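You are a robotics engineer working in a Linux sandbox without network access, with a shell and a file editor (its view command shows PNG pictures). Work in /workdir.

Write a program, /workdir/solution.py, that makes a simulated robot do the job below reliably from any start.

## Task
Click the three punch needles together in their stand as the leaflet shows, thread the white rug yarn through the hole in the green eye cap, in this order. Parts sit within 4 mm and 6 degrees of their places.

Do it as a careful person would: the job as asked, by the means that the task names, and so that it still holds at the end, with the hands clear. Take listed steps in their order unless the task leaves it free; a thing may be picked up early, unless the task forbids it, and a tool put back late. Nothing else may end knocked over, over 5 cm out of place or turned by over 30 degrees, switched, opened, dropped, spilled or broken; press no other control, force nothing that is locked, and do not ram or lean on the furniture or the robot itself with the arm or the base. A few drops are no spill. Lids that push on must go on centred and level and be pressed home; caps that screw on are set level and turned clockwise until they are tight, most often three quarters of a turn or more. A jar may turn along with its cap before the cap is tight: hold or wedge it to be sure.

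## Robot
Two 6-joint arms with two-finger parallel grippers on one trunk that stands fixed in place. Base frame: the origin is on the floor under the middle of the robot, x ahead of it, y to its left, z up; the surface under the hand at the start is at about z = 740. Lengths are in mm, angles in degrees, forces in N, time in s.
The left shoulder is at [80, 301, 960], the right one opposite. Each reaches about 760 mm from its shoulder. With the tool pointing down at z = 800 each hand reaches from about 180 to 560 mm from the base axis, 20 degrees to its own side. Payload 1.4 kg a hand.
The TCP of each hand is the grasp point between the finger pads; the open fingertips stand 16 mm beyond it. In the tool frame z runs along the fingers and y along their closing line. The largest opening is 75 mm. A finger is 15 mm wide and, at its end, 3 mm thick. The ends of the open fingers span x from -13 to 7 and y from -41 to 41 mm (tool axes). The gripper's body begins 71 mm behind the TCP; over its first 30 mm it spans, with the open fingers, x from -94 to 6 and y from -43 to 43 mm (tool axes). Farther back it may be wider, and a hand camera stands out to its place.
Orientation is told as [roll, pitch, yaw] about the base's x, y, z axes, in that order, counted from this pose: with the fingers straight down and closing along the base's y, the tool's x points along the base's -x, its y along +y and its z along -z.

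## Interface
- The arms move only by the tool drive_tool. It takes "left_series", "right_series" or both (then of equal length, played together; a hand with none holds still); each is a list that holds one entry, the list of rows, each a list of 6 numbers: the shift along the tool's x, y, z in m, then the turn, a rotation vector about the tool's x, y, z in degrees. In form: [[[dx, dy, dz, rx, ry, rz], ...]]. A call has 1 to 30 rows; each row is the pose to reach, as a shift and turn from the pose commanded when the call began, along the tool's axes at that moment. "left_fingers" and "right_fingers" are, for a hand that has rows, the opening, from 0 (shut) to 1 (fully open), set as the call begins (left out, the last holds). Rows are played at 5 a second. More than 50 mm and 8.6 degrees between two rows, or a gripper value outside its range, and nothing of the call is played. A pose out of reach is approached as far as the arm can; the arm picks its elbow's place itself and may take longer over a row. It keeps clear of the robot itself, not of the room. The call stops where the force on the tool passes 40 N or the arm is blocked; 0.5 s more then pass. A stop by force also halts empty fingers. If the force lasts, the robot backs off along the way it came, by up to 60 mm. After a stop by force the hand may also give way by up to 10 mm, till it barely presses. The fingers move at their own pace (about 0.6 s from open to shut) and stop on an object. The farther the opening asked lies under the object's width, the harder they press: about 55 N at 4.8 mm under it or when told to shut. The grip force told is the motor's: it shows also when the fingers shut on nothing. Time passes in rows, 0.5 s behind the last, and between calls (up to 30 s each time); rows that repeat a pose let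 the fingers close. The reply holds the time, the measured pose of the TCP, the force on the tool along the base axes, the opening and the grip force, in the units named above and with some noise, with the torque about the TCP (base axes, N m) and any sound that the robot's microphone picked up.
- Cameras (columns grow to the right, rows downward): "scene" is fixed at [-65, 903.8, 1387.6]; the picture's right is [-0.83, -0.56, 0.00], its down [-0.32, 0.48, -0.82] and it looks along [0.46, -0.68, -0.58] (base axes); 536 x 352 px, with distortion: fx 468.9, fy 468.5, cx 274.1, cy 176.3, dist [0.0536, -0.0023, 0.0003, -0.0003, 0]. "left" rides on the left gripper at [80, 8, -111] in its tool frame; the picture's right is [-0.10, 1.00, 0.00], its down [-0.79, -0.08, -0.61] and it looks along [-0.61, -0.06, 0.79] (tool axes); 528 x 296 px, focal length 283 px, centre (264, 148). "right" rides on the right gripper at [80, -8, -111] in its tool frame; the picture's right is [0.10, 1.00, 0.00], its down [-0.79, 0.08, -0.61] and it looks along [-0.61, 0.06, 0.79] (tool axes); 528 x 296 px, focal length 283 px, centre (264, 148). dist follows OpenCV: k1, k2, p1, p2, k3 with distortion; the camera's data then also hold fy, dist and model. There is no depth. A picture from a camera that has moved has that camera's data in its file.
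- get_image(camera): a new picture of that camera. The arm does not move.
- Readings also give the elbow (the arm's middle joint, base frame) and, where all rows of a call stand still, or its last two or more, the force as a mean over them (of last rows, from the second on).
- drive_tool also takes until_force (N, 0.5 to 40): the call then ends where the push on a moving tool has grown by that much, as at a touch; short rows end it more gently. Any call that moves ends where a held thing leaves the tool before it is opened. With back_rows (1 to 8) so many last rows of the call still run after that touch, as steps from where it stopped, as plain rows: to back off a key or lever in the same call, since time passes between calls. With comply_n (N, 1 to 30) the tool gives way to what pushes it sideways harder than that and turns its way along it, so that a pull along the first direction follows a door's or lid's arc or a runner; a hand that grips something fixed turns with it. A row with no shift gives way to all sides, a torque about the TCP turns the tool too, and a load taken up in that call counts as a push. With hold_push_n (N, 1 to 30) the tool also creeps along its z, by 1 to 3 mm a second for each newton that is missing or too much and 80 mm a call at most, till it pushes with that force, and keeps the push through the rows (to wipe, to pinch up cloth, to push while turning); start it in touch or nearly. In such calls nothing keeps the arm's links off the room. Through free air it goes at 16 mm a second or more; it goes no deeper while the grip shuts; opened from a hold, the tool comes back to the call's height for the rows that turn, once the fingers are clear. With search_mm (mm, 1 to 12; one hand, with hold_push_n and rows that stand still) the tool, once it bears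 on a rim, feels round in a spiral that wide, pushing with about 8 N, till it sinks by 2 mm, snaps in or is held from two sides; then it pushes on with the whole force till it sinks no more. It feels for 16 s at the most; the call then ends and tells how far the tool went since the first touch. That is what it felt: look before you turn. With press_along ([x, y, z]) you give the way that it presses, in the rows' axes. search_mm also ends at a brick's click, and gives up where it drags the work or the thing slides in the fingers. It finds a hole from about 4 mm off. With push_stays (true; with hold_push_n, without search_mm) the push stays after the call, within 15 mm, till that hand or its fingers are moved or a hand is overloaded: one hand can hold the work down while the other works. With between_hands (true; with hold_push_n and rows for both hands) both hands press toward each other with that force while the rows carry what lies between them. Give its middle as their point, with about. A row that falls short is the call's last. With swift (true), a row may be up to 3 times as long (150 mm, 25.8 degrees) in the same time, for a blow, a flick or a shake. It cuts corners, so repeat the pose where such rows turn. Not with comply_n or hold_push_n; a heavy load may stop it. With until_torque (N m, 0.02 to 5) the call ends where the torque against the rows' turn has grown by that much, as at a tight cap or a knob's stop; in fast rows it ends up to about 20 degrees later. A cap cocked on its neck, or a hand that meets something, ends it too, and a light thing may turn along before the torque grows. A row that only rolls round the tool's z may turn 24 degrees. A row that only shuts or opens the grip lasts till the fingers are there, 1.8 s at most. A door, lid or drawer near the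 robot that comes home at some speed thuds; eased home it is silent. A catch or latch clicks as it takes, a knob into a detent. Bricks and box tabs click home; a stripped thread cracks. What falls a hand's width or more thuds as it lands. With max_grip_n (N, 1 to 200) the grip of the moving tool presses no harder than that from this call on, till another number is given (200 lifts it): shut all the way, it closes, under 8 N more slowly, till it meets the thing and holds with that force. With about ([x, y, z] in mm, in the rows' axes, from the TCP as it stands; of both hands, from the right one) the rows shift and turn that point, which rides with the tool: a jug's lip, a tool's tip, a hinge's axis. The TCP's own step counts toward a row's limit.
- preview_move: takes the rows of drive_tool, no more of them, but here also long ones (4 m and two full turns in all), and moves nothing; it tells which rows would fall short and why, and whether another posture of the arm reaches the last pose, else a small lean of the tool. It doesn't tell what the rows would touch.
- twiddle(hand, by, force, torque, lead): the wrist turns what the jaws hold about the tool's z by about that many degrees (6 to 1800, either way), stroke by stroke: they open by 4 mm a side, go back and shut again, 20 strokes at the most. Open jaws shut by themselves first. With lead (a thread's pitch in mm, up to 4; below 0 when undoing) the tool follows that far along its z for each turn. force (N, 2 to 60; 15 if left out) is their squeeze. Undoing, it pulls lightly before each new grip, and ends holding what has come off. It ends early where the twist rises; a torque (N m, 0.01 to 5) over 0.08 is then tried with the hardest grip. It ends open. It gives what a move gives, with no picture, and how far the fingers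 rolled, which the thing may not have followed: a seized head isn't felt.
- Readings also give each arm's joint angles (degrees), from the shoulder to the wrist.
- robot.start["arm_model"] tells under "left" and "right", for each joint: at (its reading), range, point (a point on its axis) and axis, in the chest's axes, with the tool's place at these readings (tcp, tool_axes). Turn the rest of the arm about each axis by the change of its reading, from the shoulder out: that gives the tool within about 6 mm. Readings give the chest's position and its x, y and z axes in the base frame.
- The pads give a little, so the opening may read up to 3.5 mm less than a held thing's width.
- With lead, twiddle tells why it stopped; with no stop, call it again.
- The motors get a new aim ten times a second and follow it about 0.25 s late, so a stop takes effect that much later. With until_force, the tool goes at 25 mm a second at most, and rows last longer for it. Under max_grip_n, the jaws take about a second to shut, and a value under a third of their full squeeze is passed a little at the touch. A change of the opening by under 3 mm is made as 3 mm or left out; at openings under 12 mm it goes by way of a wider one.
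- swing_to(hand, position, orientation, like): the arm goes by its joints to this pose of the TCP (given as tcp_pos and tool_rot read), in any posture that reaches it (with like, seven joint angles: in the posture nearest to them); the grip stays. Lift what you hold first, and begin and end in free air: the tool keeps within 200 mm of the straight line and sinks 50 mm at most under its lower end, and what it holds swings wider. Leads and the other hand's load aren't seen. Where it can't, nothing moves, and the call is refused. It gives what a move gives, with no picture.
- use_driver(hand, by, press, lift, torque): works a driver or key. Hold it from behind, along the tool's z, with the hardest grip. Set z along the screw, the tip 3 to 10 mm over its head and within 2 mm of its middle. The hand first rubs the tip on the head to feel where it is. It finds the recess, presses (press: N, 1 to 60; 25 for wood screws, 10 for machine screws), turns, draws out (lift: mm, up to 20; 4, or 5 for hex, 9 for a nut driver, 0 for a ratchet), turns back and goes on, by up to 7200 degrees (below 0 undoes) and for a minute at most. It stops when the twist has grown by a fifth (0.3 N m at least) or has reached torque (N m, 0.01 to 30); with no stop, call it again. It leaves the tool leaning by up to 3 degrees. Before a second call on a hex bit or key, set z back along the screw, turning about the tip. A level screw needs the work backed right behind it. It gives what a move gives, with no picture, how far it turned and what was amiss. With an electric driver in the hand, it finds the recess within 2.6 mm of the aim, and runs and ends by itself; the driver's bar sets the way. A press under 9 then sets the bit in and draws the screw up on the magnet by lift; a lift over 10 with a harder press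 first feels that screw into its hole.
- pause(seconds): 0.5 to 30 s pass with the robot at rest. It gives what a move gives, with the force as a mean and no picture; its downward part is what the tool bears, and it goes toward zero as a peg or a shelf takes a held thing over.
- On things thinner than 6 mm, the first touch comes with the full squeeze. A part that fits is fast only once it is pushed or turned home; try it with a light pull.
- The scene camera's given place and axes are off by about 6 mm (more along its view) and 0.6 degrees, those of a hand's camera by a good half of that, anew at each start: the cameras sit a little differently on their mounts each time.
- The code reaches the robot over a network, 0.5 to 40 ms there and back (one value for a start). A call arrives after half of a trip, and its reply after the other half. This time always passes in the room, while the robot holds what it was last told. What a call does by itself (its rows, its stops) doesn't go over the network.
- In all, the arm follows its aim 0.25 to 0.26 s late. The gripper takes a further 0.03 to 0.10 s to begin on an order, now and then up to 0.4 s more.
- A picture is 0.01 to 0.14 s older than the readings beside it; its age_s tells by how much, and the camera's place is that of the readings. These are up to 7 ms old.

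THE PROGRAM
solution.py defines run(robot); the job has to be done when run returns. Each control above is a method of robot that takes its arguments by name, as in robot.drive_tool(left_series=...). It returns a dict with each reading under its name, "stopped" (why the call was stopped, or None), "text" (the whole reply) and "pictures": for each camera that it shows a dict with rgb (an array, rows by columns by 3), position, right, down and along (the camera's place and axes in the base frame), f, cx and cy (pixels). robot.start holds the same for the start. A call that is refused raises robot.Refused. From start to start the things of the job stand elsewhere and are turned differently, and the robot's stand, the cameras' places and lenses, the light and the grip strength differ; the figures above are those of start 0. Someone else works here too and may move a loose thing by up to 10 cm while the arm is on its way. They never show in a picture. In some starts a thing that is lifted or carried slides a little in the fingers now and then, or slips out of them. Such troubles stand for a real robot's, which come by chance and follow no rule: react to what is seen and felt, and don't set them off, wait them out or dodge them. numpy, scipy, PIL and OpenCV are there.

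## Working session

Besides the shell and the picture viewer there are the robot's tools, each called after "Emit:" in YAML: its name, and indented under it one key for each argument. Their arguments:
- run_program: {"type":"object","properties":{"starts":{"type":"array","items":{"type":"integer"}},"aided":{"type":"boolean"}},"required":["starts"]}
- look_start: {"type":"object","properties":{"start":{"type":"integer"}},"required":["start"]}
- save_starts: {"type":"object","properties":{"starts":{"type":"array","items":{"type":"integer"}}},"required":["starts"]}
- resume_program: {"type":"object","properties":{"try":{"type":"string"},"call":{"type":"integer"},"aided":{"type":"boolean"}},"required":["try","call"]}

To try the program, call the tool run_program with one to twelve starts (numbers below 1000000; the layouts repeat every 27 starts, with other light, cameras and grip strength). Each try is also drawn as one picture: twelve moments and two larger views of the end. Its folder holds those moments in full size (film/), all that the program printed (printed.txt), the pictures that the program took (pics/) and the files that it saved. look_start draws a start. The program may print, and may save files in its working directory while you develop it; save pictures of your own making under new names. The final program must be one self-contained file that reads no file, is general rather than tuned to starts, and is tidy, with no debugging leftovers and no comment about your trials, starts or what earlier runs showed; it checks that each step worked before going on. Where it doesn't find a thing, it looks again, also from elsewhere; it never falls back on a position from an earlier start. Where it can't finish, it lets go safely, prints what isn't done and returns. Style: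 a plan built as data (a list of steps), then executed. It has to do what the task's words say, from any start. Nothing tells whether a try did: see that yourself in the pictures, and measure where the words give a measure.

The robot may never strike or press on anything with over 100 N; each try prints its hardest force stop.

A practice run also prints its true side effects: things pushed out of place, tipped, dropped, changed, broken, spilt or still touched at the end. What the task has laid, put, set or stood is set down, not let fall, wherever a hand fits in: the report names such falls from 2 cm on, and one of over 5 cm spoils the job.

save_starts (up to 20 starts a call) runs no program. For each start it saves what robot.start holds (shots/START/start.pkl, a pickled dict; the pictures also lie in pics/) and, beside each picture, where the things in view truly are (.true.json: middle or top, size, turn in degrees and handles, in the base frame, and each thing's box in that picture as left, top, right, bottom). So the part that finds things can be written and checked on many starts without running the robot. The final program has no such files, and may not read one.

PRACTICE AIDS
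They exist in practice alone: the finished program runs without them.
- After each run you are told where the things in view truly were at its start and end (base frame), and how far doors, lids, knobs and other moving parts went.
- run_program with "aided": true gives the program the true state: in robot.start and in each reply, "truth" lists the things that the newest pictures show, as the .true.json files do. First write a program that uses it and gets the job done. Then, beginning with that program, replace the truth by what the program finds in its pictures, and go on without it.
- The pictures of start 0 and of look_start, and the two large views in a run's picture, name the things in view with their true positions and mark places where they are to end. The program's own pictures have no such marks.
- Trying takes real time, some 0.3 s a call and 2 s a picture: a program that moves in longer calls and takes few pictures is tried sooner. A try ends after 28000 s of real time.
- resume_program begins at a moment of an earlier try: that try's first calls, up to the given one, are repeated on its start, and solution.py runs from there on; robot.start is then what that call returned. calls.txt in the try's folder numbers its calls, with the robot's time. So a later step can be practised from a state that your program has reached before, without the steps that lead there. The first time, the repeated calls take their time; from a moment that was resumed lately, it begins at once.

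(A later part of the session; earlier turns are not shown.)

```bash
cd /workdir && cat src/p6_arm.py src/p7_cell.py
```

```text
# ---------------------------------------------------------------- moving an arm

DEAD_BAND = np.array([0.25, 0.85, 0.48, 0.46, 0.39, 0.39])  # degrees by which friction holds a joint off its aim
PLAY = np.array([0.19, 0.06, 0.02, 0.04, 0.08, 0.08])  # degrees of slack behind the motor
SCATTER = np.array([0.12, 0.2, 0.15, 0.18, 0.12, 0.12])  # degrees by which a short step of a joint misses
STRICT, LAX = np.array([1, 1, 0.6, 0.7, 0.7, 0.5]), np.array([1, 1, 1, 0.1, 0.1, 0.1])  # weights on shift and turn
STIFFNESS = np.radians([75.0, 75, 75, 15, 11, 11])  # N m for each degree
FULL_GAP = 75.0


class Trouble(Exception):
    """A step did not work out; undone names what has to be done over because of that."""

    def __init__(self, words, undone=None):
        super().__init__(words)
        self.undone = undone


class Arm:
    """Drives one arm along true paths, making up for the friction and slack of its joints."""

    def __init__(self, robot, hand, belief):
        self.robot, self.hand, self.belief = robot, hand, belief
        self.slack, self.snaps, self.bumps, self.grip = np.zeros(6), 0, [], None
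        self.read(robot.start)
        self.aim = self.motor.copy()
        self.opening = self.gap

    def read(self, reply):
        def reading(name):
            return reply[f"{self.hand}_{name}"]

        self.told = pose(told_rotation(reading("tool_rot")), reading("tcp_pos"))
        self.motor = np.delete(reading("joint angles"), 2)
        self.sharpen(self.told)
        self.gap = reading("finger_gap")
        self.force = np.array(reply.get(f"{self.hand}_mean force") or reading("ft_force"))
        self.torque = np.array(reading("ft_torque"))
        self.text = reply["text"]
        self.snaps += "snap" in str(reply.get("heard"))

    def sharpen(self, told):
        """A told pose gives the joint angles more finely than their own readings."""
        exact = solve_joints(self.hand, told)
        if np.all(np.abs(exact - self.motor) < 0.6):
            self.motor = exact

    @property
    def q(self):
        return self.motor - self.slack

    @property
    def tool(self):
        return self.belief.tool(self.hand, self.q)

    def joints_for(self, T, near=None):
        """Joint angles that put the true tool at poses T; NaN where there are none."""
        q = np.broadcast_to(self.q if near is None else near, T.shape[:-2] + (6,))
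        for _ in range(4):
            found = solve_joints(self.hand, T @ inverse(self.belief.tool(self.hand, q)) @ forward(self.hand, q))
            q = np.where(np.isnan(found), q, found)
        return found

    def send(self, aims, **options):
        """Play joint aims as rows, with more between those that lie too far apart."""
        aims = np.vstack([self.aim, aims])
        steps = offset_of(forward(self.hand, aims[:-1]), forward(self.hand, aims[1:]))
        counts = 1 + np.maximum(norm(steps[:, :3]) / 44, norm(steps[:, 3:]) / 7.6).astype(int)
        aims = np.vstack([np.linspace(a, b, count + 1)[1:] for a, b, count in zip(aims, aims[1:], counts)])
        for rows in np.split(aims, range(30, len(aims), 30)):
            before = self.motor
            moves = offset_of(forward(self.hand, self.aim), forward(self.hand, rows)) * [1e-3, 1e-3, 1e-3, 1, 1, 1]
            reply = self.robot.drive_tool(**{f"{self.hand}_series": [moves.tolist()]}, **options)
            self.read(reply)
            self.slack = np.clip(self.slack + self.motor - before, -PLAY, PLAY)
            self.belief.travel(self.hand, np.abs(self.motor - before).sum())
            self.aim = rows[-1].copy()
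            if reply["stopped"] or "out of reach" in self.text:
                self.aim = self.motor.copy()
                self.bumps.append(self.tool)
                raise Trouble(f"the {self.hand} arm stopped short")

    def follow(self, path, free=True, **options):
        """Take the joints through a path, a row for each of its points; free says that it ends in free air."""
        for begin in range(0, len(path), 29):
            lead = np.clip(self.aim - self.q, -DEAD_BAND - PLAY, DEAD_BAND + PLAY)
            turning, run, aims = self.q, np.zeros(6), []
            for q in path[begin:begin + 29]:
                step = np.where(np.abs(q - turning) > 0.03, q - turning, 0)
                lead = np.where(step != 0, np.sign(step) * (DEAD_BAND + PLAY), lead)
                run = np.where(step * run < 0, step, run + step)
                turning = turning + step
                aims.append(turning + lead)
            self.send(np.array(aims + aims[-1:]), **options)
            self.slack = np.where(np.abs(run) > 0.6, np.sign(run) * PLAY, self.slack)
            if begin + 29 >= len(path):
                self.come_to_rest()
            if free and norm(self.force) < 8:
                off = self.motor + (np.abs(run) > 0.6) * np.sign(run) * DEAD_BAND - self.aim
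                usual = np.where(np.abs(run) > 0.6, 0.3, DEAD_BAND + 0.3)
                self.aim += off - np.clip(off, -usual, usual)

    def paced(self, path, pace):
        """Rows along a finely divided joint path, easing in and out; pace is the longest step in mm."""
        tools = forward(self.hand, path)
        steps = offset_of(tools[:-1], tools[1:])
        effort = np.max([norm(steps[:, :3]) / pace, norm(steps[:, 3:]) / min(5.8, 0.4 * pace),
                         np.abs(np.diff(path, axis=0)).max(-1) / 8], 0)
        done = np.concatenate([[0], np.cumsum(effort + 1e-9)])
        count = int(done[-1] + 1.5) + 1
        speed = np.minimum(1, np.minimum(np.arange(count) + 0.8, np.arange(count)[::-1] + 0.8) / 2)
        marks = np.cumsum(speed) / speed.sum() * done[-1]
        return np.column_stack([np.interp(marks, done, angles) for angles in path.T])

    def swing(self, stations, pace=32.0):
        """Go by the joints through the given postures."""
        rows, last = [], self.q
        for q in stations:
            rows.append(self.paced(np.linspace(last, q, 24), pace))
            last = q
        self.follow(np.vstack(rows))

    def slide(self, *goals, pace=12.0, **options):
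        """Take the tool along straight lines through true poses."""
        rows, last = [], self.tool
        for goal in goals:
            path = self.joints_for(blend(last, goal, np.linspace(0, 1, 16)))
            if not joint_room(path[1:]).min() > -1.5:
                raise Trouble(f"the {self.hand} arm cannot reach along that line")
            rows.append(self.paced(path, pace))
            last = goal
        self.follow(np.vstack(rows), **options)

    def miss(self, goal, point):
        """The shift of a point of the tool and the turn, in base axes, that are still missing to a true pose."""
        return np.concatenate([carry(goal, point) - carry(self.tool, point), turn_of(rot(goal) @ rot(self.tool).T)])

    def rates(self, point):
        """Shift of a point of the tool (mm) and turn (degrees) in base axes for a degree of each joint."""
        J = jacobian(self.hand, self.q)
        lever = spin(rot(self.tool), point)
        return np.vstack([np.radians(1000 * J[:3] + np.cross(J[3:].T, lever).T), J[3:]])

    def creep(self, goal, point=(0, 0, 0), weights=STRICT, rows=1):
        """One short step toward a true pose, by as few joints as will do, since each one that moves adds scatter."""
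        J, miss = self.rates(point) * weights[:, None], self.miss(goal, point) * weights
        used = np.array(list(itertools.product((0, 1), repeat=6)))
        steps = np.linalg.pinv(J * used[:, None]) @ miss * used
        step = steps[np.argmin(norm(steps @ J.T - miss) ** 2 + used @ (SCATTER * norm(J.T)) ** 2)]
        way, lead = np.sign(step), self.aim - self.motor
        lead = np.where(way * lead > 0.6 * DEAD_BAND, lead, way * DEAD_BAND)
        taut = np.where(step != 0, self.q + way * PLAY + lead, self.aim)
        if step.any():
            self.send(np.linspace(taut + step, taut, rows)[::-1])

    def settle(self, goal, point=(0, 0, 0), within=0.6, weights=STRICT, give=0.0):
        """Creep on until a point of the tool is where a true pose has it; each try is content with a little less.

        Where the tool bears on something, the pose rises by up to give.
        """
        for allowed in within + 0.07 * np.arange(16):
            if norm(self.miss(goal, point) * weights * [1, 1, 1, 0.6, 0.6, 0.6]) < allowed:
                break
            if give > 0 and self.force[2] > 6:
                goal, give = shifted(goal, 1.2 * UP), give - 1.2
            self.creep(goal, point, weights)
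            if norm(self.force) > 12 and norm(self.miss(goal, point)[:3]) > 2.5:
                self.bumps.append(self.tool)
                raise Trouble(f"something is in the way of the {self.hand} hand")

    def lean(self, force, goal, point):
        """One step toward pressing straight down with a force at a point of the tool, which keeps the goal's attitude."""
        J = self.rates(point)
        torque = np.degrees(J[:3].T @ np.clip(self.force - force * UP, -5, 5)) / 1000
        upright = np.linalg.solve(J, self.miss(goal, point) * [0.3, 0.3, 0, 0.5, 0.5, 0.5])
        aims = np.linspace(self.aim, self.aim + 0.7 * torque / STIFFNESS + upright, 4)
        self.send(aims[[1, 2, 3, 3, 3, 3]])

    def hold_still(self, rows=3, **options):
        self.send(np.tile(self.aim, (rows, 1)), **options)

    def come_to_rest(self):
        """A stretched arm goes on swaying after a move."""
        for _ in range(4 if self.q[2] < 48 else 0):
            before = self.motor
            self.hold_still(2)
            if np.abs(self.motor - before).max() < 0.4:
                break

    def set_fingers(self, opening, **options):
        self.opening = opening
        self.hold_still(1, **{f"{self.hand}_fingers": float(np.clip(opening / FULL_GAP, 0, 1))}, **options)
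# ---------------------------------------------------------------- the work place: arms, cameras and what is known

PARK = np.array([-55.0, -10, 110, 70, 90, 0])
UNSURVEYED = [Box(at(700, 200, TABLE), np.array([1100, 1600, 170])),
              Box(pose(about(1, -54), [740, 200, 873]), np.array([440, 800, 60])),
              Box(at(900, 200, 880), np.array([300, 800, 280]))]


class Cell:
    def __init__(self, robot):
        self.robot = robot
        first = {name: Picture(data, name) for name, data in robot.start["pictures"].items()}
        self.belief = Belief(first["scene"].told, {})
        self.arms = {hand: Arm(robot, hand, self.belief) for hand in HANDS}
        self.told_mounts = {hand: inverse(self.arms[hand].told) @ first[hand].told for hand in HANDS}
        self.belief.mounts.update(self.told_mounts)
        self.furniture = {"unsurveyed": UNSURVEYED}
        self.last_seen, self.span, self.border, self.stand_misses = {}, None, 0.0, 0
        self.yarn, self.yarn_hand, self.yarn_way, self.far_end = None, None, None, None
        self.rng = np.random.default_rng(0)

    @property
    def postures(self):
        return {hand: arm.q for hand, arm in self.arms.items()}

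    def known(self):
        return [name for name in THINGS if name in self.belief.frames]

    def place(self, name):
        return self.belief.place(name, self.postures)

    def parent(self, name):
        return self.belief.frames[name][0]

    def held_by(self, hand):
        return [name for name in self.known() if self.parent(name) == hand]

    def borne_by(self, name):
        return [other for other in self.known() if self.parent(other) == name]

    def forget(self, name):
        """Give up a part's place, and the places of those on it."""
        for other in self.borne_by(name):
            self.forget(other)
        self.last_seen[name] = pos(self.place(name))
        del self.belief.frames[name]

    def thing(self, name):
        """A thing with those of its features that the parts put together leave in sight."""
        thing = THINGS[name]
        if name == "stand":
            filled = [PARTS[point].colour for point in self.borne_by(name)]
            return replace(thing, drums=[drum for drum in thing.drums if not drum.bare or drum.colour not in filled])
        if thing.kind == "point" and self.place(name)[2, 2] > 0.9:
            stub = [Drum(thing.colour, 7, 17, 3, slants=(0, 36), bare=True)]
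            drums = [replace(drum, slants=(40, 180)) for drum in thing.drums] + [Drum(thing.colour, 7, 7, 7.4, "disc", slants=(0, 40))]
            return replace(thing, drums=[] if self.borne_by(name) else stub if self.parent(name) == "stand" else drums)
        return thing

    def shape(self, name):
        return THINGS[name].shape(self.place(name))

    def shapes(self, skip=()):
        """The things and the furniture, as obstacles."""
        things = [self.shape(name) for name in self.known() if name not in skip]
        return things + [shape for name, shapes in self.furniture.items() if name not in skip for shape in shapes]

    @contextmanager
    def supposing(self, shapes):
        """Count some more shapes as obstacles for a while."""
        self.furniture["supposed"] = shapes
        try:
            yield
        finally:
            del self.furniture["supposed"]

    def screens(self):
        """The furniture that can hide a part from a camera."""
        return self.furniture.get("point block", []) + self.furniture.get("leaflet", [])[:1]

    def arm_shapes(self, hand):
        arm = self.arms[hand]
        return arm_shapes(hand, arm.q, arm.tool, arm.gap)

    def obstacles(self, hand):
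        return self.shapes(self.held_by(hand)) + self.arm_shapes(OTHER[hand])

    def hand_balls(self, hand):
        """The gripper and what it holds."""
        balls = [gripper_balls(hand, self.arms[hand].gap)]
        balls += [part_balls(THINGS[name], self.belief.relative(name)) for name in self.held_by(hand)]
        return np.vstack(balls)

    def arm_balls(self, hand, q, balls):
        """Centres and radii of the balls of a hand and its arm."""
        links, radii = link_balls(hand, q)
        return np.concatenate([carry(self.belief.tool(hand, q), balls[:, :3]), links], -2), np.append(balls[:, 3], radii)

    def rooms(self, hand, q, obstacles, balls, reach):
        """How far each ball of the hand and the arm stays from the table, the trunk and the obstacles."""
        points, radii = self.arm_balls(hand, q, balls)
        rooms = np.minimum(clearance(points, radii, obstacles, reach), points[..., 2] - radii - TABLE)
        rooms[..., -1] = np.minimum(rooms[..., -1], 2 * body_room(hand, q, balls))
        return rooms

    def room(self, hand, q, obstacles, balls=None, reach=40.0):
        return self.rooms(hand, q, obstacles, self.hand_balls(hand) if balls is None else balls, reach).min(-1)

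    def route(self, hand, goal, margin=22.0):
        """Postures that lead an arm to goal by straight joint moves, or None."""
        arm, obstacles, balls = self.arms[hand], self.obstacles(hand), self.hand_balls(hand)
        ends = np.array([arm.q, goal])
        tight = self.room(hand, ends, obstacles, balls)

        def free(a, b):
            way = np.linspace(a, b, 4 + int(np.abs(a - b) @ [0.5, 0.5, 0.4, 0.25, 0.2, 0.1]))
            gone = np.abs(way[:, None] - ends) @ [1, 1, 0.8, 0.5, 0.4, 0.2]
            needed = np.minimum(margin, (np.minimum(0.8 * tight, tight) - 0.5 + 0.7 * gone).min(-1))
            return np.all(self.room(hand, way, obstacles, balls, margin + 1) >= needed)

        if free(*ends):
            return [goal]
        tools = self.belief.tool(hand, ends)
        lifts = self.rng.uniform([-120, -60, 30], [30, 60, 220], (30, 1, 3))
        mixed = ends[0] + self.rng.uniform(-0.1, 1.1, (120, 6)) * (ends[1] - ends[0])
        extra = np.vstack([arm.joints_for(shifted(tools, lifts)).reshape(-1, 6),
                           mixed + self.rng.normal([0, -20, 0, 5, 0, 0], [8, 18, 20, 20, 12, 10], (120, 6))])
        extra = extra[joint_room(extra) > 2]
        nodes = np.vstack([ends, extra[self.room(hand, extra, obstacles, balls, margin + 6) > margin + 5]])
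        costs, checked = norm((nodes[:, None] - nodes) * [1, 1, 1, 0.7, 0.6, 0.4]) + 8, set()
        for _ in range(150):
            previous = dijkstra(costs, indices=0, return_predecessors=True)[1]
            if previous[1] < 0:
                break
            chain = [1]
            while chain[0] != 0:
                chain.insert(0, previous[chain[0]])
            for a, b in zip(chain, chain[1:]):
                if (a, b) not in checked and not free(nodes[a], nodes[b]):
                    costs[a, b] = costs[b, a] = 0
                    break
                checked.add((a, b))
            else:
                return list(nodes[chain[1:]])
        return None

    def go(self, hand, goal, pace=32.0):
        """Take an arm to a posture round everything that is known."""
        if joint_room(goal) < -1.5:
            raise Trouble(f"the {hand} arm cannot reach there")
        if np.abs(goal - self.arms[hand].q).max() < 0.5:
            return
        stations = self.route(hand, goal) or self.route(hand, goal, 10.0)
        if stations is None:
            raise Trouble(f"no free way for the {hand} arm")
        self.arms[hand].swing(stations, pace)

    def park(self, hand):
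        if np.abs(self.arms[hand].q - PARK).max() > 3:
            self.go(hand, PARK)

    def snap(self, camera):
        picture = Picture(self.robot.get_image(camera=camera)["pictures"][camera], camera)
        if camera in HANDS:
            self.arms[camera].sharpen(picture.told @ inverse(self.told_mounts[camera]))
            picture.gap = self.arms[camera].gap
        picture.postures = self.postures
        self.situate(picture)
        return picture

    def situate(self, picture):
        picture.place = self.belief.camera(picture)
        if picture.camera in HANDS:
            picture.screens = gripper_screens(self.belief.mounts[picture.camera], picture.gap)

    def viewpoints(self, hand, targets, distances, slants, count, obstacles, margin=25.0):
        """Random free postures in which a hand's camera has a target in the clear upper middle of its view."""
        draw = self.rng.uniform
        slant = np.radians(draw(*slants, count))[:, None]
        ways = heading(draw(0, 360, count)) * np.sin(slant) - UP * np.cos(slant)
        aims = np.atleast_2d(targets)[self.rng.integers(len(np.atleast_2d(targets)), size=count)]
        cameras = pose(frame_along(ways) @ about(2, draw(0, 360, count)) @ about(0, -11),
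                       aims - ways * np.exp(draw(*np.log(distances), count))[:, None])
        tools = cameras @ inverse(self.belief.mounts[hand])
        q = self.arms[hand].joints_for(tools[joint_room(solve_joints(hand, tools)) > 0][:4000])
        q = q[joint_room(q) > 6]
        q = q[self.room(hand, q, obstacles, reach=margin + 1) > margin]
        return q, self.belief.tool(hand, q) @ self.belief.mounts[hand]

    def check_stand(self, misses=2):
        if self.stand_misses >= misses:
            raise Trouble("the stand is not where it was", "stand")

    def best_view(self, target, slants, hands, rate, keep_off=()):
        """The hand and posture that best show a spot from close by along a free line of sight, or None."""
        offers = []
        for hand in hands:
            obstacles = self.shapes() if len(hands) > 1 else self.obstacles(hand)
            q, cameras = self.viewpoints(hand, target, (115, 430), slants, 30000, obstacles, 20.0)
            apart = clearance(*self.arm_balls(hand, q, self.hand_balls(hand)), keep_off, 43).min(-1) > 42
            q, cameras = q[apart], cameras[apart]
            sights, distances = unit(target - pos(cameras)), norm(target - pos(cameras))
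            lines = target - sights[:, None] * np.geomspace(35, 170, 12)[:, None]
            scores = np.clip(clearance(lines, 0, obstacles, 15).min(-1) / 12, 0.01, 1) * rate(sights) / distances
            scores *= np.minimum(joint_room(q) / 14, 1) / (1 + norm(q - self.arms[hand].q) / 500)
            offers += [(scores[k], hand, q[k]) for k in np.argsort(-scores)[:1]]
        return max(offers, key=lambda offer: offer[0])[1:] if offers else None

    def view(self, target, slants, hands=HANDS, rate=lambda sights: 1):
        """Look at a spot; rate weighs the lines of sight. With both hands to choose from, the other one is parked."""
        best = self.best_view(target, slants, hands, rate) or self.best_view(target, (0, 80), hands, rate)
        if best is None:
            raise Trouble("no camera can be brought near")
        hand, q = best
        if len(hands) > 1:
            self.park(OTHER[hand])
        self.go(hand, q)
        return self.look(hand)

    def sight(self, picture, name, doubt, shapes, tipped=0):
        """Look for a thing's outline in a picture near where it is believed to be."""
        thing, guess = self.thing(name), self.belief.place(name, picture.postures) @ nudge([0, 0, 0, 0, tipped, 0])
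        blur = 2.5 * math.sqrt(np.trace(doubt[:3, :3]) / 2) * picture.f[0] / norm(picture.local(pos(guess)))
        if blur > 6:
            guess = rough_fit(picture, guess, thing.drums, min(1.2 * blur, 24))
        width = np.clip(2 + blur, 3, 6)
        floor = np.diag(np.square([0.7, 0.7, 0.7, 0.7, 0.7, 0.7]))
        place, (edges,) = fit_outline(lambda place, span: [thing.trace(picture, place, span, shapes)], guess,
                                      np.linalg.inv(3 * doubt + floor), (width, max(width / 2, 2.5), 2))
        return Sighting(edges, place)

    def sightings(self, picture, names=None):
        """What a picture confirms of the known things, and which it should show but does not."""
        known = self.known()
        places = {name: self.belief.place(name, picture.postures) for name in known}
        names = [name for name in names or known if self.thing(name).drums
                 and picture.shows(carry(places[name], THINGS[name].middles()), -15).any()
                 and norm(picture.local(pos(places[name]))) < 650]
        found, missed, other_hand = {}, [], OTHER[picture.camera]
        fixed = self.screens() + arm_shapes(
            other_hand, picture.postures[other_hand], self.belief.place(other_hand, picture.postures), self.arms[other_hand].gap)
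        for name, doubt in self.belief.doubts(picture, names).items():
            shapes = [THINGS[other].shape(places[other]) for other in known if other != name]
            tips = (0, -14, 14) if self.parent(name) in HANDS and doubt[4, 4] > 36 else (0,)
            sighting = max((self.sight(picture, name, doubt, shapes + fixed, tipped) for tipped in tips),
                           key=lambda seen: seen.hits)
            r = sighting.residuals(inverse(picture.place) @ places[name])
            surprise = r @ np.linalg.solve(sighting.root @ doubt @ sighting.root.T + np.eye(6), r)
            if sighting.hits >= max(10, 0.45 * sighting.looked) and surprise < 40:
                found[name] = sighting
            elif sighting.looked >= 20:
                missed.append(name)
        return found, missed

    def look(self, hand, new_hold=False):
        """Take a picture and learn from it; it keeps the names of what it found and missed.

        What the hand itself holds always looks the same to it, so that counts only once for each hold.
        """
        picture = self.snap(hand)
        picture.found, picture.missed = self.sightings(picture)
        if news := {name: seen for name, seen in picture.found.items() if new_hold or self.parent(name) != hand}:
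            self.belief.absorb([(picture, news)], rounds=3)
        if any(self.parent(name) not in (None, *HANDS) or name == "stand" for name in picture.found):
            self.stand_misses = 0
        elif "stand" in picture.missed:
            self.stand_misses += 1
        return picture
```

```bash
cd /workdir && cat src/p9_grasps.py src/pa_steps.py
```

```text
# ---------------------------------------------------------------- choosing how to take a part

FINGER_TIP = np.array([[5.6, 0, 15], [-8.1, 0, 15]])
HOVER = 50.0
ROLLS = np.arange(0.0, 360, 10)


@dataclass
class Grip:
    """How a kind of part is held."""
    width: float
    opening: float
    pad: tuple  # where its axis crosses the finger pads, in the tool frame
    middle: float  # the place on its axis that is held
    floor: float  # the fingertips stay above this place on its axis
    depth: float  # and reach at most so far past the axis when it lies on the table
    pitches: tuple  # angles between the fingers and its downward axis
    ahead: float = 0.0  # leaning fingers reach so much farther past its axis
    skew: float = 0.0  # degrees by which the fingers stand askew to it as it lies
    liking: float = 1.0


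PAD = (-1.3, 0, 10)
GRIPS = {"point": Grip(15.5, 34, (-1.3, 0, 10.5), 0, -5, 6.1, both_ways(0, 15, 30, 45, 50, 55, 60, 65, 75, 90)),
         "handle": Grip(19.6, 44, (-1.5, 0, 8), 1.5, -30, 9, both_ways(0, 30, 52, 60, 70, 80, 90)),
         "cap": Grip(24, 44, PAD, 0, -4.4, 20, both_ways(0, 10, 20, 30, 40, 50), ahead=3)}
PRESS_GRIPS = {"handle": Grip(23, 44, (-1.3, 0, 9), 35, 15, 20, both_ways(0, 10, 20, 30)),
               "cap": Grip(24, 44, PAD, 0, -4.4, 20, both_ways(0, 10, 20, 30))}
SPARE_GRIPS = {  # these serve only to move a lying part to a better place
    kind: sorted((Grip(width, (width + 8) / math.cos(math.radians(skew)) + abs(skew) / 3.3, PAD, middle, -99, depth,
                       both_ways(43, 49, 56, 65, 77, 90, 103, 115, 124, 131, 137), skew=skew, liking=liking * min(1, depth / 6) / (1 + abs(skew) / 40))
                  for (width, middle, liking), depth, skew in itertools.product(places, depths, both_ways(0, 15, 30, 45))),
                 key=lambda grip: -grip.liking)
    for kind, places, depths in (("point", [(15.5, 0, 0.5), (3, -21, 0.4)], (6, 4, 3)),
                                 ("handle", [(19.6, 1.5, 0.5), (17, -17, 0.45), (17, 20, 0.45)], (8, 5, 3.3)), ("cap", [], ()))}
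SEATED = {"point": 7, "handle": 52, "cap": 44.5}  # height of a part's origin over that of what it sits on


def hold_for(grip, pitch):
    """A part's pose in the tool frame when it is held at a pitch."""
    R = about(1, 180 + pitch)
    corners, past = FINGER_TIP - grip.pad, R[:, 0] * np.sign(R[2, 0])
    along = max(grip.middle, grip.floor - (corners @ R[:, 2]).min())
    back = max(0, (corners @ past).max() - grip.depth) * (abs(pitch) > 42) - grip.ahead * min(1, abs(pitch) / 30)
    return pose(R, grip.pad - along * R[:, 2] + back * past)


def as_gripped(place, grip, roll):
    """The place that a part takes up in fingers that stand at a roll round it."""
    pivot = at(*carry(place, grip.middle * UP))
    return rolled(rolled(pivot, grip.skew) @ inverse(pivot) @ place, roll)


def support_of(name):
    part = PARTS[name]
    return {"point": "stand", "handle": f"{part.colour} point", "cap": f"{part.colour} handle"}[part.kind]


def seat_on_support(name):
    part = PARTS[name]
    return at(*(HOLES[part.colour] if part.kind == "point" else (0, 0)), SEATED[part.kind])


def seat_of(cell, name):
    """Where a part belongs, going by what is in place already."""
    support = support_of(name)
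    placed = support == "stand" or support in cell.known() and cell.parent(support) == support_of(support)
    return (cell.place(support) if placed else seat_of(cell, support)) @ seat_on_support(name)


def ease(cell, hand, stations, opening, loose, firm=()):
    """From 0 (impossible) to 1, how easily a tool passes through each series of poses (station, series, 4, 4).

    It may come close to the firm shapes, whose places are well known, and keeps farther off the loose ones.
    """
    if not stations.size:
        return np.zeros(0)
    q = cell.arms[hand].joints_for(stations)
    score = np.clip(joint_room(q).min(0) / 16 - 0.1, 0, 1) * (np.abs(np.diff(q, axis=0)).max((0, 2)) < 30)
    for bump in cell.arms[hand].bumps:
        offsets = offset_of(bump, stations)
        score /= 1 + 9 * ((norm(offsets[..., :3]) < 35) & (norm(offsets[..., 3:]) < 22)).any(0)
    balls = gripper_balls(hand, opening)
    wanted = np.concatenate([np.clip(2.4 - 0.08 * balls[:, 2], 1.2, 10), np.full(12, 20)])
    for postures in q:
        if (live := score > 0).any():
            rooms = cell.rooms(hand, postures[live], firm, balls, 21) / wanted
            score[live] = np.minimum(score[live], 1.4 * rooms.min(-1) - 0.4)
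        if (live := score > 0).any():
            rooms = clearance(*cell.arm_balls(hand, postures[live], balls), loose, 26) / (wanted + 5)
            score[live] = np.minimum(score[live], rooms.min(-1) + 0.1)
    return np.maximum(score, 0)


def from_above(tools):
    return shifted(tools, np.array([0, HOVER / 2, HOVER])[:, None, None] * UP)


@dataclass
class Grasp:
    hand: str
    grip: Grip
    pitch: float
    roll: float  # of the hand round the part's axis
    score: float


def seat_options(cell, hand, name, hold):
    """The ease of seating a held part at each roll."""
    tools = rolled(seat_of(cell, name), ROLLS) @ inverse(hold)
    return ease(cell, hand, from_above(tools), GRIPS[PARTS[name].kind].opening,
                cell.shapes([name, "stand"]), [cell.shape("stand")])


def pick_options(cell, hand, name, places, hold, opening, lean=30):
    """The ease of taking a part from each of some places, or of laying it there, with the jaws less than lean off level."""
    tools = places @ inverse(hold)
    scores = np.clip(1 - np.abs(tools[:, 2, 1]) / math.sin(math.radians(lean)), 0, 1)
    scores[scores > 0] *= ease(cell, hand, from_above(tools[scores > 0]), opening, cell.shapes([name]))
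    return scores


def seat_table(cell, name):
    """For each hand and pitch, the ease of seating a part that was taken at each roll."""
    grip, table = GRIPS[PARTS[name].kind], {}
    for hand, pitch in itertools.product(HANDS, grip.pitches):
        scores = seat_options(cell, hand, name, hold_for(grip, pitch))
        scores = np.minimum(scores, ndimage.uniform_filter1d(scores, 3, mode="wrap"))
        table[hand, pitch] = np.maximum(scores, np.roll(scores, len(ROLLS) // 2) if PARTS[name].kind == "cap" else scores.max())
    return table


def pick_grasps(cell, name):
    """The grasps by which a part can be taken from where it is, the easiest first."""
    kind, place, grasps = PARTS[name].kind, cell.place(name), []
    usual = [GRIPS[kind], replace(GRIPS[kind], opening=GRIPS[kind].width + 7, liking=0.4)]
    for grip in usual + (SPARE_GRIPS[kind] if abs(place[2, 2]) < 0.5 else []):
        spare = grip not in usual
        if spare and any(grasp.score > 0.6 * grip.liking for grasp in grasps):
            break
        rolls = np.arange(0.0, 360, 5) if spare else ROLLS
        holds = np.array([hold_for(grip, pitch) for pitch in grip.pitches]).repeat(len(rolls), 0)
        pitches, rolls = np.repeat(grip.pitches, len(rolls)), np.tile(rolls, len(grip.pitches))
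        for hand in HANDS:
            scores = pick_options(cell, hand, name, as_gripped(place, grip, rolls), holds, grip.opening, 60 if spare else 30)
            scores *= grip.liking * (1 - np.abs(pitches) / 150 * (kind == "cap"))
            grasps += [Grasp(hand, grip, *values) for values in zip(pitches, rolls, scores) if values[-1] > 0]
    return sorted(grasps, key=lambda grasp: -grasp.score)


def both(first, second):
    """The ease of doing two things."""
    return np.minimum(first, second) + 0.2 * first * second


def best_direct(name, grasps, table):
    """The grasp that serves best both to pick a part up and to seat it."""
    def seating(grasp):
        fit = grasp.grip not in SPARE_GRIPS[PARTS[name].kind]
        return table[grasp.hand, grasp.pitch][round(grasp.roll / 10)] if fit else 0

    return max((replace(grasp, score=both(grasp.score, seating(grasp))) for grasp in grasps), key=lambda grasp: grasp.score)


def free_spots(cell, count, room, skip=()):
    """Random spots on the table, among the things of the job, with so much room round them."""
    low, high = cell.span
    spots = np.column_stack([cell.rng.uniform(low[:2], high[:2], (count, 2)), np.full(count, TABLE + 8)])
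    return spots[clearance(spots, 0, cell.shapes(skip), room + 1) > room]


def relay_places(cell, name, table):
    """Free places on the table from which a part could be taken and seated, and how easily."""
    part, grip, places, scores = PARTS[name], GRIPS[PARTS[name].kind], [], []
    for hand in HANDS:
        pitches = [pitch for pitch in grip.pitches if (abs(pitch) >= 45) != (part.kind == "cap")]
        for pitch in sorted(pitches, key=lambda pitch: -table[hand, pitch].max())[:4]:
            spots = free_spots(cell, 900, 20 - part.stages[0, 0], [name])
            if cell.yarn is not None:
                spots = spots[norm(spots[:, None] - cell.yarn[::3]).min(-1) > 55]
            rolls = cell.rng.choice(ROLLS if part.kind == "cap" else [90, 270], len(spots))
            places.append(lying(part, spots, cell.rng.uniform(0, 360, len(spots))))
            scores.append(both(pick_options(cell, hand, name, rolled(places[-1], rolls), hold_for(grip, pitch), grip.opening),
                               table[hand, pitch][np.round(rolls / 10).astype(int)]))
    return np.concatenate(places), np.concatenate(scores)


def plan_laying(cell, hand, name, hold, roll, places, scores):
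    """The score and the pose of the best of some rated places for laying a part down that is held so."""
    best = np.argsort(-scores)[:400]
    rolls = np.array([roll, roll + 180] if PARTS[name].kind == "cap" else [90, 270])
    places = rolled(places[best, None], rolls).reshape(-1, 4, 4)
    scores = both(np.repeat(scores[best], 2) + 0.02, pick_options(cell, hand, name, places, hold, GRIPS[PARTS[name].kind].opening))
    scores /= 1 + norm(pos(places) - pos(cell.place(name))) / 2500
    return scores.max(), places[scores.argmax()]


def plan_relay(cell, name, grasps, rated):
    """The best grasp for moving a part to one of some rated places, and that place."""
    offers, tried = [], set()
    for grasp in grasps:
        if (sort := (grasp.hand, grasp.pitch // 25, grasp.roll // 90)) not in tried and len(tried) < 10:
            tried.add(sort)
            score, place = plan_laying(cell, grasp.hand, name, hold_for(grasp.grip, grasp.pitch), grasp.roll, *rated)
            offers.append((replace(grasp, score=both(grasp.score, score)), place))
    return max(offers, key=lambda offer: offer[0].score)


def plan_press(cell, name):
    """The grasp from above in which pressing down bends an arm least."""
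    grip, place, grasps = PRESS_GRIPS[PARTS[name].kind], cell.place(name), []
    for hand, pitch in itertools.product(HANDS, grip.pitches):
        tools = rolled(place, ROLLS) @ inverse(hold_for(grip, pitch))
        scores = ease(cell, hand, from_above(tools), grip.opening, cell.shapes([name, "stand"]), [cell.shape("stand")])
        for roll, score, tool in zip(ROLLS[scores > 0], scores[scores > 0], tools[scores > 0]):
            bend = np.abs(jacobian(hand, cell.arms[hand].joints_for(tool))[2] / STIFFNESS)
            grasps.append(Grasp(hand, grip, pitch, roll, score / (1 + 5 * norm(bend)) / (1 + abs(pitch) / 60)))
    if not grasps:
        raise Trouble(f"no hand can get over the {name}")
    return max(grasps, key=lambda grasp: grasp.score * cell.rng.uniform(0.9, 1))
# ---------------------------------------------------------------- taking, seating and clicking a part

PRESS_FORCES = (5, 9, 12, 15, 17, 19, 21, 24, 27, 30, 30)
EASY_ENOUGH = 0.22
SLIDING = (3.5, 0.1, 3.5, 0.3, 9, 0)  # mm and degrees by which a part may shift in the fingers


def read_eye(cell, name):
    """Look at a cap from above and turn its frame along the hole of its eye."""
    target = carry(cell.place(name), EYE_CENTRE * UP)
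    picture = cell.view(target, (0, 40), rate=lambda sights: 1 / (1 + (angle_between(sights, -UP) / 12) ** 2))
    if name not in picture.found:
        return False
    cell.belief.roll(name, eye_roll(picture, cell.place(name), PARTS[name].colour))
    return True


def seen_in_place(cell, name):
    """Whether a part shows where it is believed to be, from any of a few sides."""
    target, rate = carry(cell.place(name), cell.thing(name).middles().mean(0)), lambda sights: 1
    slants = (0, 45) if cell.parent(name) is None else (0, 30) if PARTS[name].kind == "point" else (48, 70)
    for _ in range(4):
        picture = cell.view(target, slants, rate=rate)
        if name in picture.found:
            return True
        rate = from_elsewhere(picture, target)
    return False


def check_place(cell, name):
    """Make sure by sight that a part is where it should be, and else give up its place."""
    if not seen_in_place(cell, name):
        cell.check_stand(2 if cell.parent(name) else math.inf)
        cell.forget(name)
        raise Trouble(f"the {name} is not where it should be", name)


def close_on(cell, name, grasp):
    """Come down round a part, looking at it on the way, and shut the fingers on it."""
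    hand, arm, grip, hold = grasp.hand, cell.arms[grasp.hand], grasp.grip, hold_for(grasp.grip, grasp.pitch)

    def target(height):
        return shifted(as_gripped(cell.place(name), grip, grasp.roll) @ inverse(hold), height * UP)

    for checked in (False, True):
        cell.park(OTHER[hand])
        arm.set_fingers(grip.opening)
        cell.go(hand, arm.joints_for(target(HOVER)))
        missed = name in cell.look(hand).missed
        if checked or not (cell.stand_misses if cell.parent(name) else missed):
            break
        check_place(cell, name)
    arm.slide(target(10))
    cell.look(hand)
    arm.slide(target(1), free=False)
    arm.settle(target(0), grip.pad, 1.0, give=3.5)
    arm.grip = grip
    arm.set_fingers(0)
    arm.hold_still(2)
    if not -3.5 < arm.gap - grip.width < 1.5 + abs(grip.skew) / 3:
        arm.bumps.append(arm.tool)
        raise Trouble(f"the fingers did not shut on the {name}")


def let_go(cell, hand, opening):
    """Open a hand and lift it clear."""
    arm = cell.arms[hand]
    arm.set_fingers(opening)
    arm.slide(shifted(arm.tool, HOVER * UP))


def check_hold(cell, name):
    """Make sure that a part is still in the fingers."""
    arm = cell.arms[cell.parent(name)]
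    if arm.gap < min(arm.grip.width / 3, arm.grip.width - 4):
        cell.forget(name)
        raise Trouble(f"the {name} slipped out of the fingers")
    cell.belief.loosen(name, (0.25, 0.02, 0.25, 0.05, 0.7, 0))


def pick(cell, name, grasp):
    arm = cell.arms[grasp.hand]
    close_on(cell, name, grasp)
    hold = inverse(arm.tool) @ as_gripped(cell.place(name), grasp.grip, grasp.roll)
    hold = pose(about(1, math.degrees(math.atan2(hold[0, 2], hold[2, 2]))), pos(hold) * [1, 0, 1])
    cell.belief.put(name, hold, (1, 0.4, 1, 0.7, 3, 0.01), grasp.hand)
    arm.slide(shifted(arm.tool, HOVER * UP))
    check_hold(cell, name)
    cell.look(grasp.hand, new_hold=True)


def sink(arm, target, point, down_to):
    """Lower a point of the tool in short steps to a height over its target; gives the height that it got to."""
    for _ in range(14):
        height = -arm.miss(target(0), point)[2]
        if height < down_to or arm.force[2] > 7:
            break
        arm.creep(target(max(height - 2.5, down_to - 1.2)), point, rows=3)
    return height


def lay_down(cell, name, place):
    """Set a held part down on the table."""
    hand, part = cell.parent(name), PARTS[name]
    arm = cell.arms[hand]

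    def target(height):
        return shifted(place @ inverse(cell.belief.relative(name)), height * UP)

    cell.go(hand, arm.joints_for(target(HOVER)))
    check_hold(cell, name)
    cell.look(hand)
    arm.slide(target(6))
    sink(arm, target, arm.grip.pad, 1.8)
    cell.belief.put(name, *resting(part, place))
    let_go(cell, hand, arm.grip.opening)


def bring_watcher(cell, hand, spot, lowered):
    """Have the other hand's camera look at a spot from the side, clear of a hand on its way down; gives the cameras."""
    arm = cell.arms[hand]
    own = pos(arm.tool @ cell.belief.mounts[hand])
    keep_off = cell.arm_shapes(hand) + arm_shapes(hand, arm.joints_for(lowered), lowered, arm.grip.opening) + [Rod(own, spot, 0)]

    def rate(sights):
        return (0.3 + norm(np.cross(sights, unit(spot - own))) ** 2) * np.minimum(0.4 - sights[:, 2], 1)

    if best := cell.best_view(spot, (35, 80), (OTHER[hand],), rate, keep_off):
        cell.go(*best)
        return [OTHER[hand], hand]
    return [hand]


def seat(cell, name, roll):
    """Lower a held part onto what it belongs on, watched by the other hand's camera, and let go of it."""
    hand, part, support = cell.parent(name), PARTS[name], support_of(name)
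    arm, watcher = cell.arms[hand], OTHER[hand]
    scores = seat_options(cell, hand, name, cell.belief.relative(name))
    scores = ndimage.uniform_filter1d(scores, 3, mode="wrap") * (scores > 0)
    roll = ROLLS[np.argmax(scores * (ROLLS % 180 == roll % 180) if part.kind == "cap" else scores)]
    enter, aim, enough = {"point": (NEEDLE[part.colour], 7, 14), "handle": (10, 2.2, 3.7), "cap": (7, 2.2, 3.7)}[part.kind]

    def target(height):
        return shifted(rolled(seat_of(cell, name), roll) @ inverse(cell.belief.relative(name)), height * UP)

    def mouth():
        return carry(cell.belief.relative(name), [0, 0, part.stages[0, 0]])

    cell.go(hand, arm.joints_for(target(enter + 25)))
    for attempt in range(3):
        check_hold(cell, name)
        cell.look(hand)
        arm.slide(target(enter + 12))
        eyes = bring_watcher(cell, hand, carry(arm.tool, mouth()) - 6 * UP, target(0))
        pictures = [cell.look(eye) for eye in eyes]
        if attempt or not any(name in picture.found for picture in pictures[:1 if name in pictures[0].missed else 2]):
            cell.belief.loosen(name, SLIDING)
            if not any([name in cell.look(eye, new_hold=True).found for eye in eyes]):
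                raise Trouble(f"the {name} does not sit in the fingers as it did")
        cell.check_stand()
        for _ in range(2):
            arm.settle(target(enter + 4), mouth(), 0.8)
            check_hold(cell, name)
            for eye in eyes:
                cell.look(eye)
        arm.settle(target(enter + 3), mouth(), 1.0)
        if part.kind == "point":
            arm.slide(target(enter - 7), free=False, pace=4)
            if -arm.miss(target(enter - 7), mouth())[2] < 4:
                arm.slide(target(8), free=False, pace=6)
        if sink(arm, target, mouth(), aim) < enough:
            break
        arm.slide(target(enter + 15))
    else:
        raise Trouble(f"the {name} does not go on")
    check_hold(cell, name)
    arm.set_fingers(GRIPS[part.kind].opening)
    cell.belief.put(name, seat_on_support(name), (0.5, 0.5, 0.1 if part.kind == "point" else 1, 0.8, 0.8, 0.01), support)
    cell.park(watcher)
    arm.slide(shifted(arm.tool, HOVER * UP))


def make_handy(cell, name, colours):
    """Move a part to a better place while that is possible, if the needles of some colours would bar the way to it."""
    feet = [carry(cell.place("stand"), [*HOLES[colour], 0]) for colour in colours]
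    needles = [Rod(foot, foot + 110 * UP, 14) for foot in feet]
    for _ in range(2):
        if name not in cell.known():
            locate(cell, name)
        with cell.supposing(needles):
            later = max([grasp.score for grasp in pick_grasps(cell, name)], default=0)
        grasps = pick_grasps(cell, name) if later < EASY_ENOUGH else []
        if not grasps or grasps[0].score < 1.5 * later:
            return
        locate(cell, name)
        grasps, table = pick_grasps(cell, name), seat_table(cell, name)
        with cell.supposing(needles):
            rated = relay_places(cell, name, table)
        if grasps and (relay := plan_relay(cell, name, grasps, rated))[0].score > later:
            pick(cell, name, relay[0])
            lay_down(cell, name, relay[1])


def set_in_place(cell, name):
    """Take a part, if need be by way of a better place on the table, and seat it."""
    for relays_left in (2, 1, 0):
        locate(cell, name)
        if PARTS[name].kind == "cap":
            read_eye(cell, name)
        grasps, table = pick_grasps(cell, name), seat_table(cell, name)
        if not grasps:
            raise Trouble(f"no hand can get at the {name}")
        grasp = best_direct(name, grasps, table)
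        if grasp.score > EASY_ENOUGH or not relays_left:
            break
        carrier, place = plan_relay(cell, name, grasps, relay_places(cell, name, table))
        if carrier.score < 1.5 * grasp.score:
            break
        pick(cell, name, carrier)
        lay_down(cell, name, place)
    if grasp.score <= 0:
        raise Trouble(f"no hand can both take and seat the {name}")
    pick(cell, name, grasp)
    seat(cell, name, grasp.roll)
    check_place(cell, name)


def click(cell, name):
    """Press a part home until it is heard to snap in."""
    grasp, grip = plan_press(cell, name), PRESS_GRIPS[PARTS[name].kind]
    arm = cell.arms[grasp.hand]
    close_on(cell, name, grasp)
    rest, goal, snaps = arm.aim.copy(), arm.tool, arm.snaps
    for force in PRESS_FORCES:
        arm.lean(force, goal, grip.pad)
        if arm.snaps > snaps:
            break
    arm.send(np.linspace(arm.aim, rest, 6)[1:])
    let_go(cell, grasp.hand, grip.opening)
    cell.belief.put(name, seat_on_support(name), (0.2, 0.2, 0.2, 0.3, 0.3, 0.01), support_of(name))
    if arm.snaps == snaps:
        check_place(cell, name)
        raise Trouble(f"the {name} did not click")


def eye_error(cell, name):
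    """By how many degrees a cap's eye is turned from standing across the stand, as the middle one of three looks."""
    errors = []
    for _ in range(5):
        if len(errors) < 3 and read_eye(cell, name):
            errors.append(bearing(rot(cell.place(name))[:, 0]) - bearing(rot(cell.place("stand"))[:, 0]))
    if not errors:
        check_place(cell, name)
        raise Trouble(f"the eye of the {name} cannot be made out")
    cell.belief.put(name, seat_on_support(name), (0.2, 0.2, 0.2, 0.3, 0.3, 0.01), support_of(name))
    return wrap(errors[0] + np.median(wrap(np.subtract(errors, errors[0]), 180)), 180)


def square_eye(cell, name):
    """Turn a needle by its cap until the eye stands as the leaflet shows it."""
    grip = PRESS_GRIPS["cap"]
    for allowed in (2.2, 2.2, 2.4, 2.6, 2.8, 3, 3.2, 3.5):
        error = eye_error(cell, name)
        if abs(error) < allowed:
            return
        grasp = plan_press(cell, name)
        arm = cell.arms[grasp.hand]
        close_on(cell, name, grasp)
        pivot = at(*carry(arm.tool, grip.pad))
        turns = np.linspace(0, -np.clip(error, -20, 20), 2 + int(min(abs(error), 20) / 5))[1:]
        for goal in rolled(pivot, turns) @ inverse(pivot) @ arm.tool:
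            arm.creep(goal, grip.pad, rows=4)
        let_go(cell, grasp.hand, grip.opening)
    raise Trouble(f"the eye of the {name} does not come square")
```

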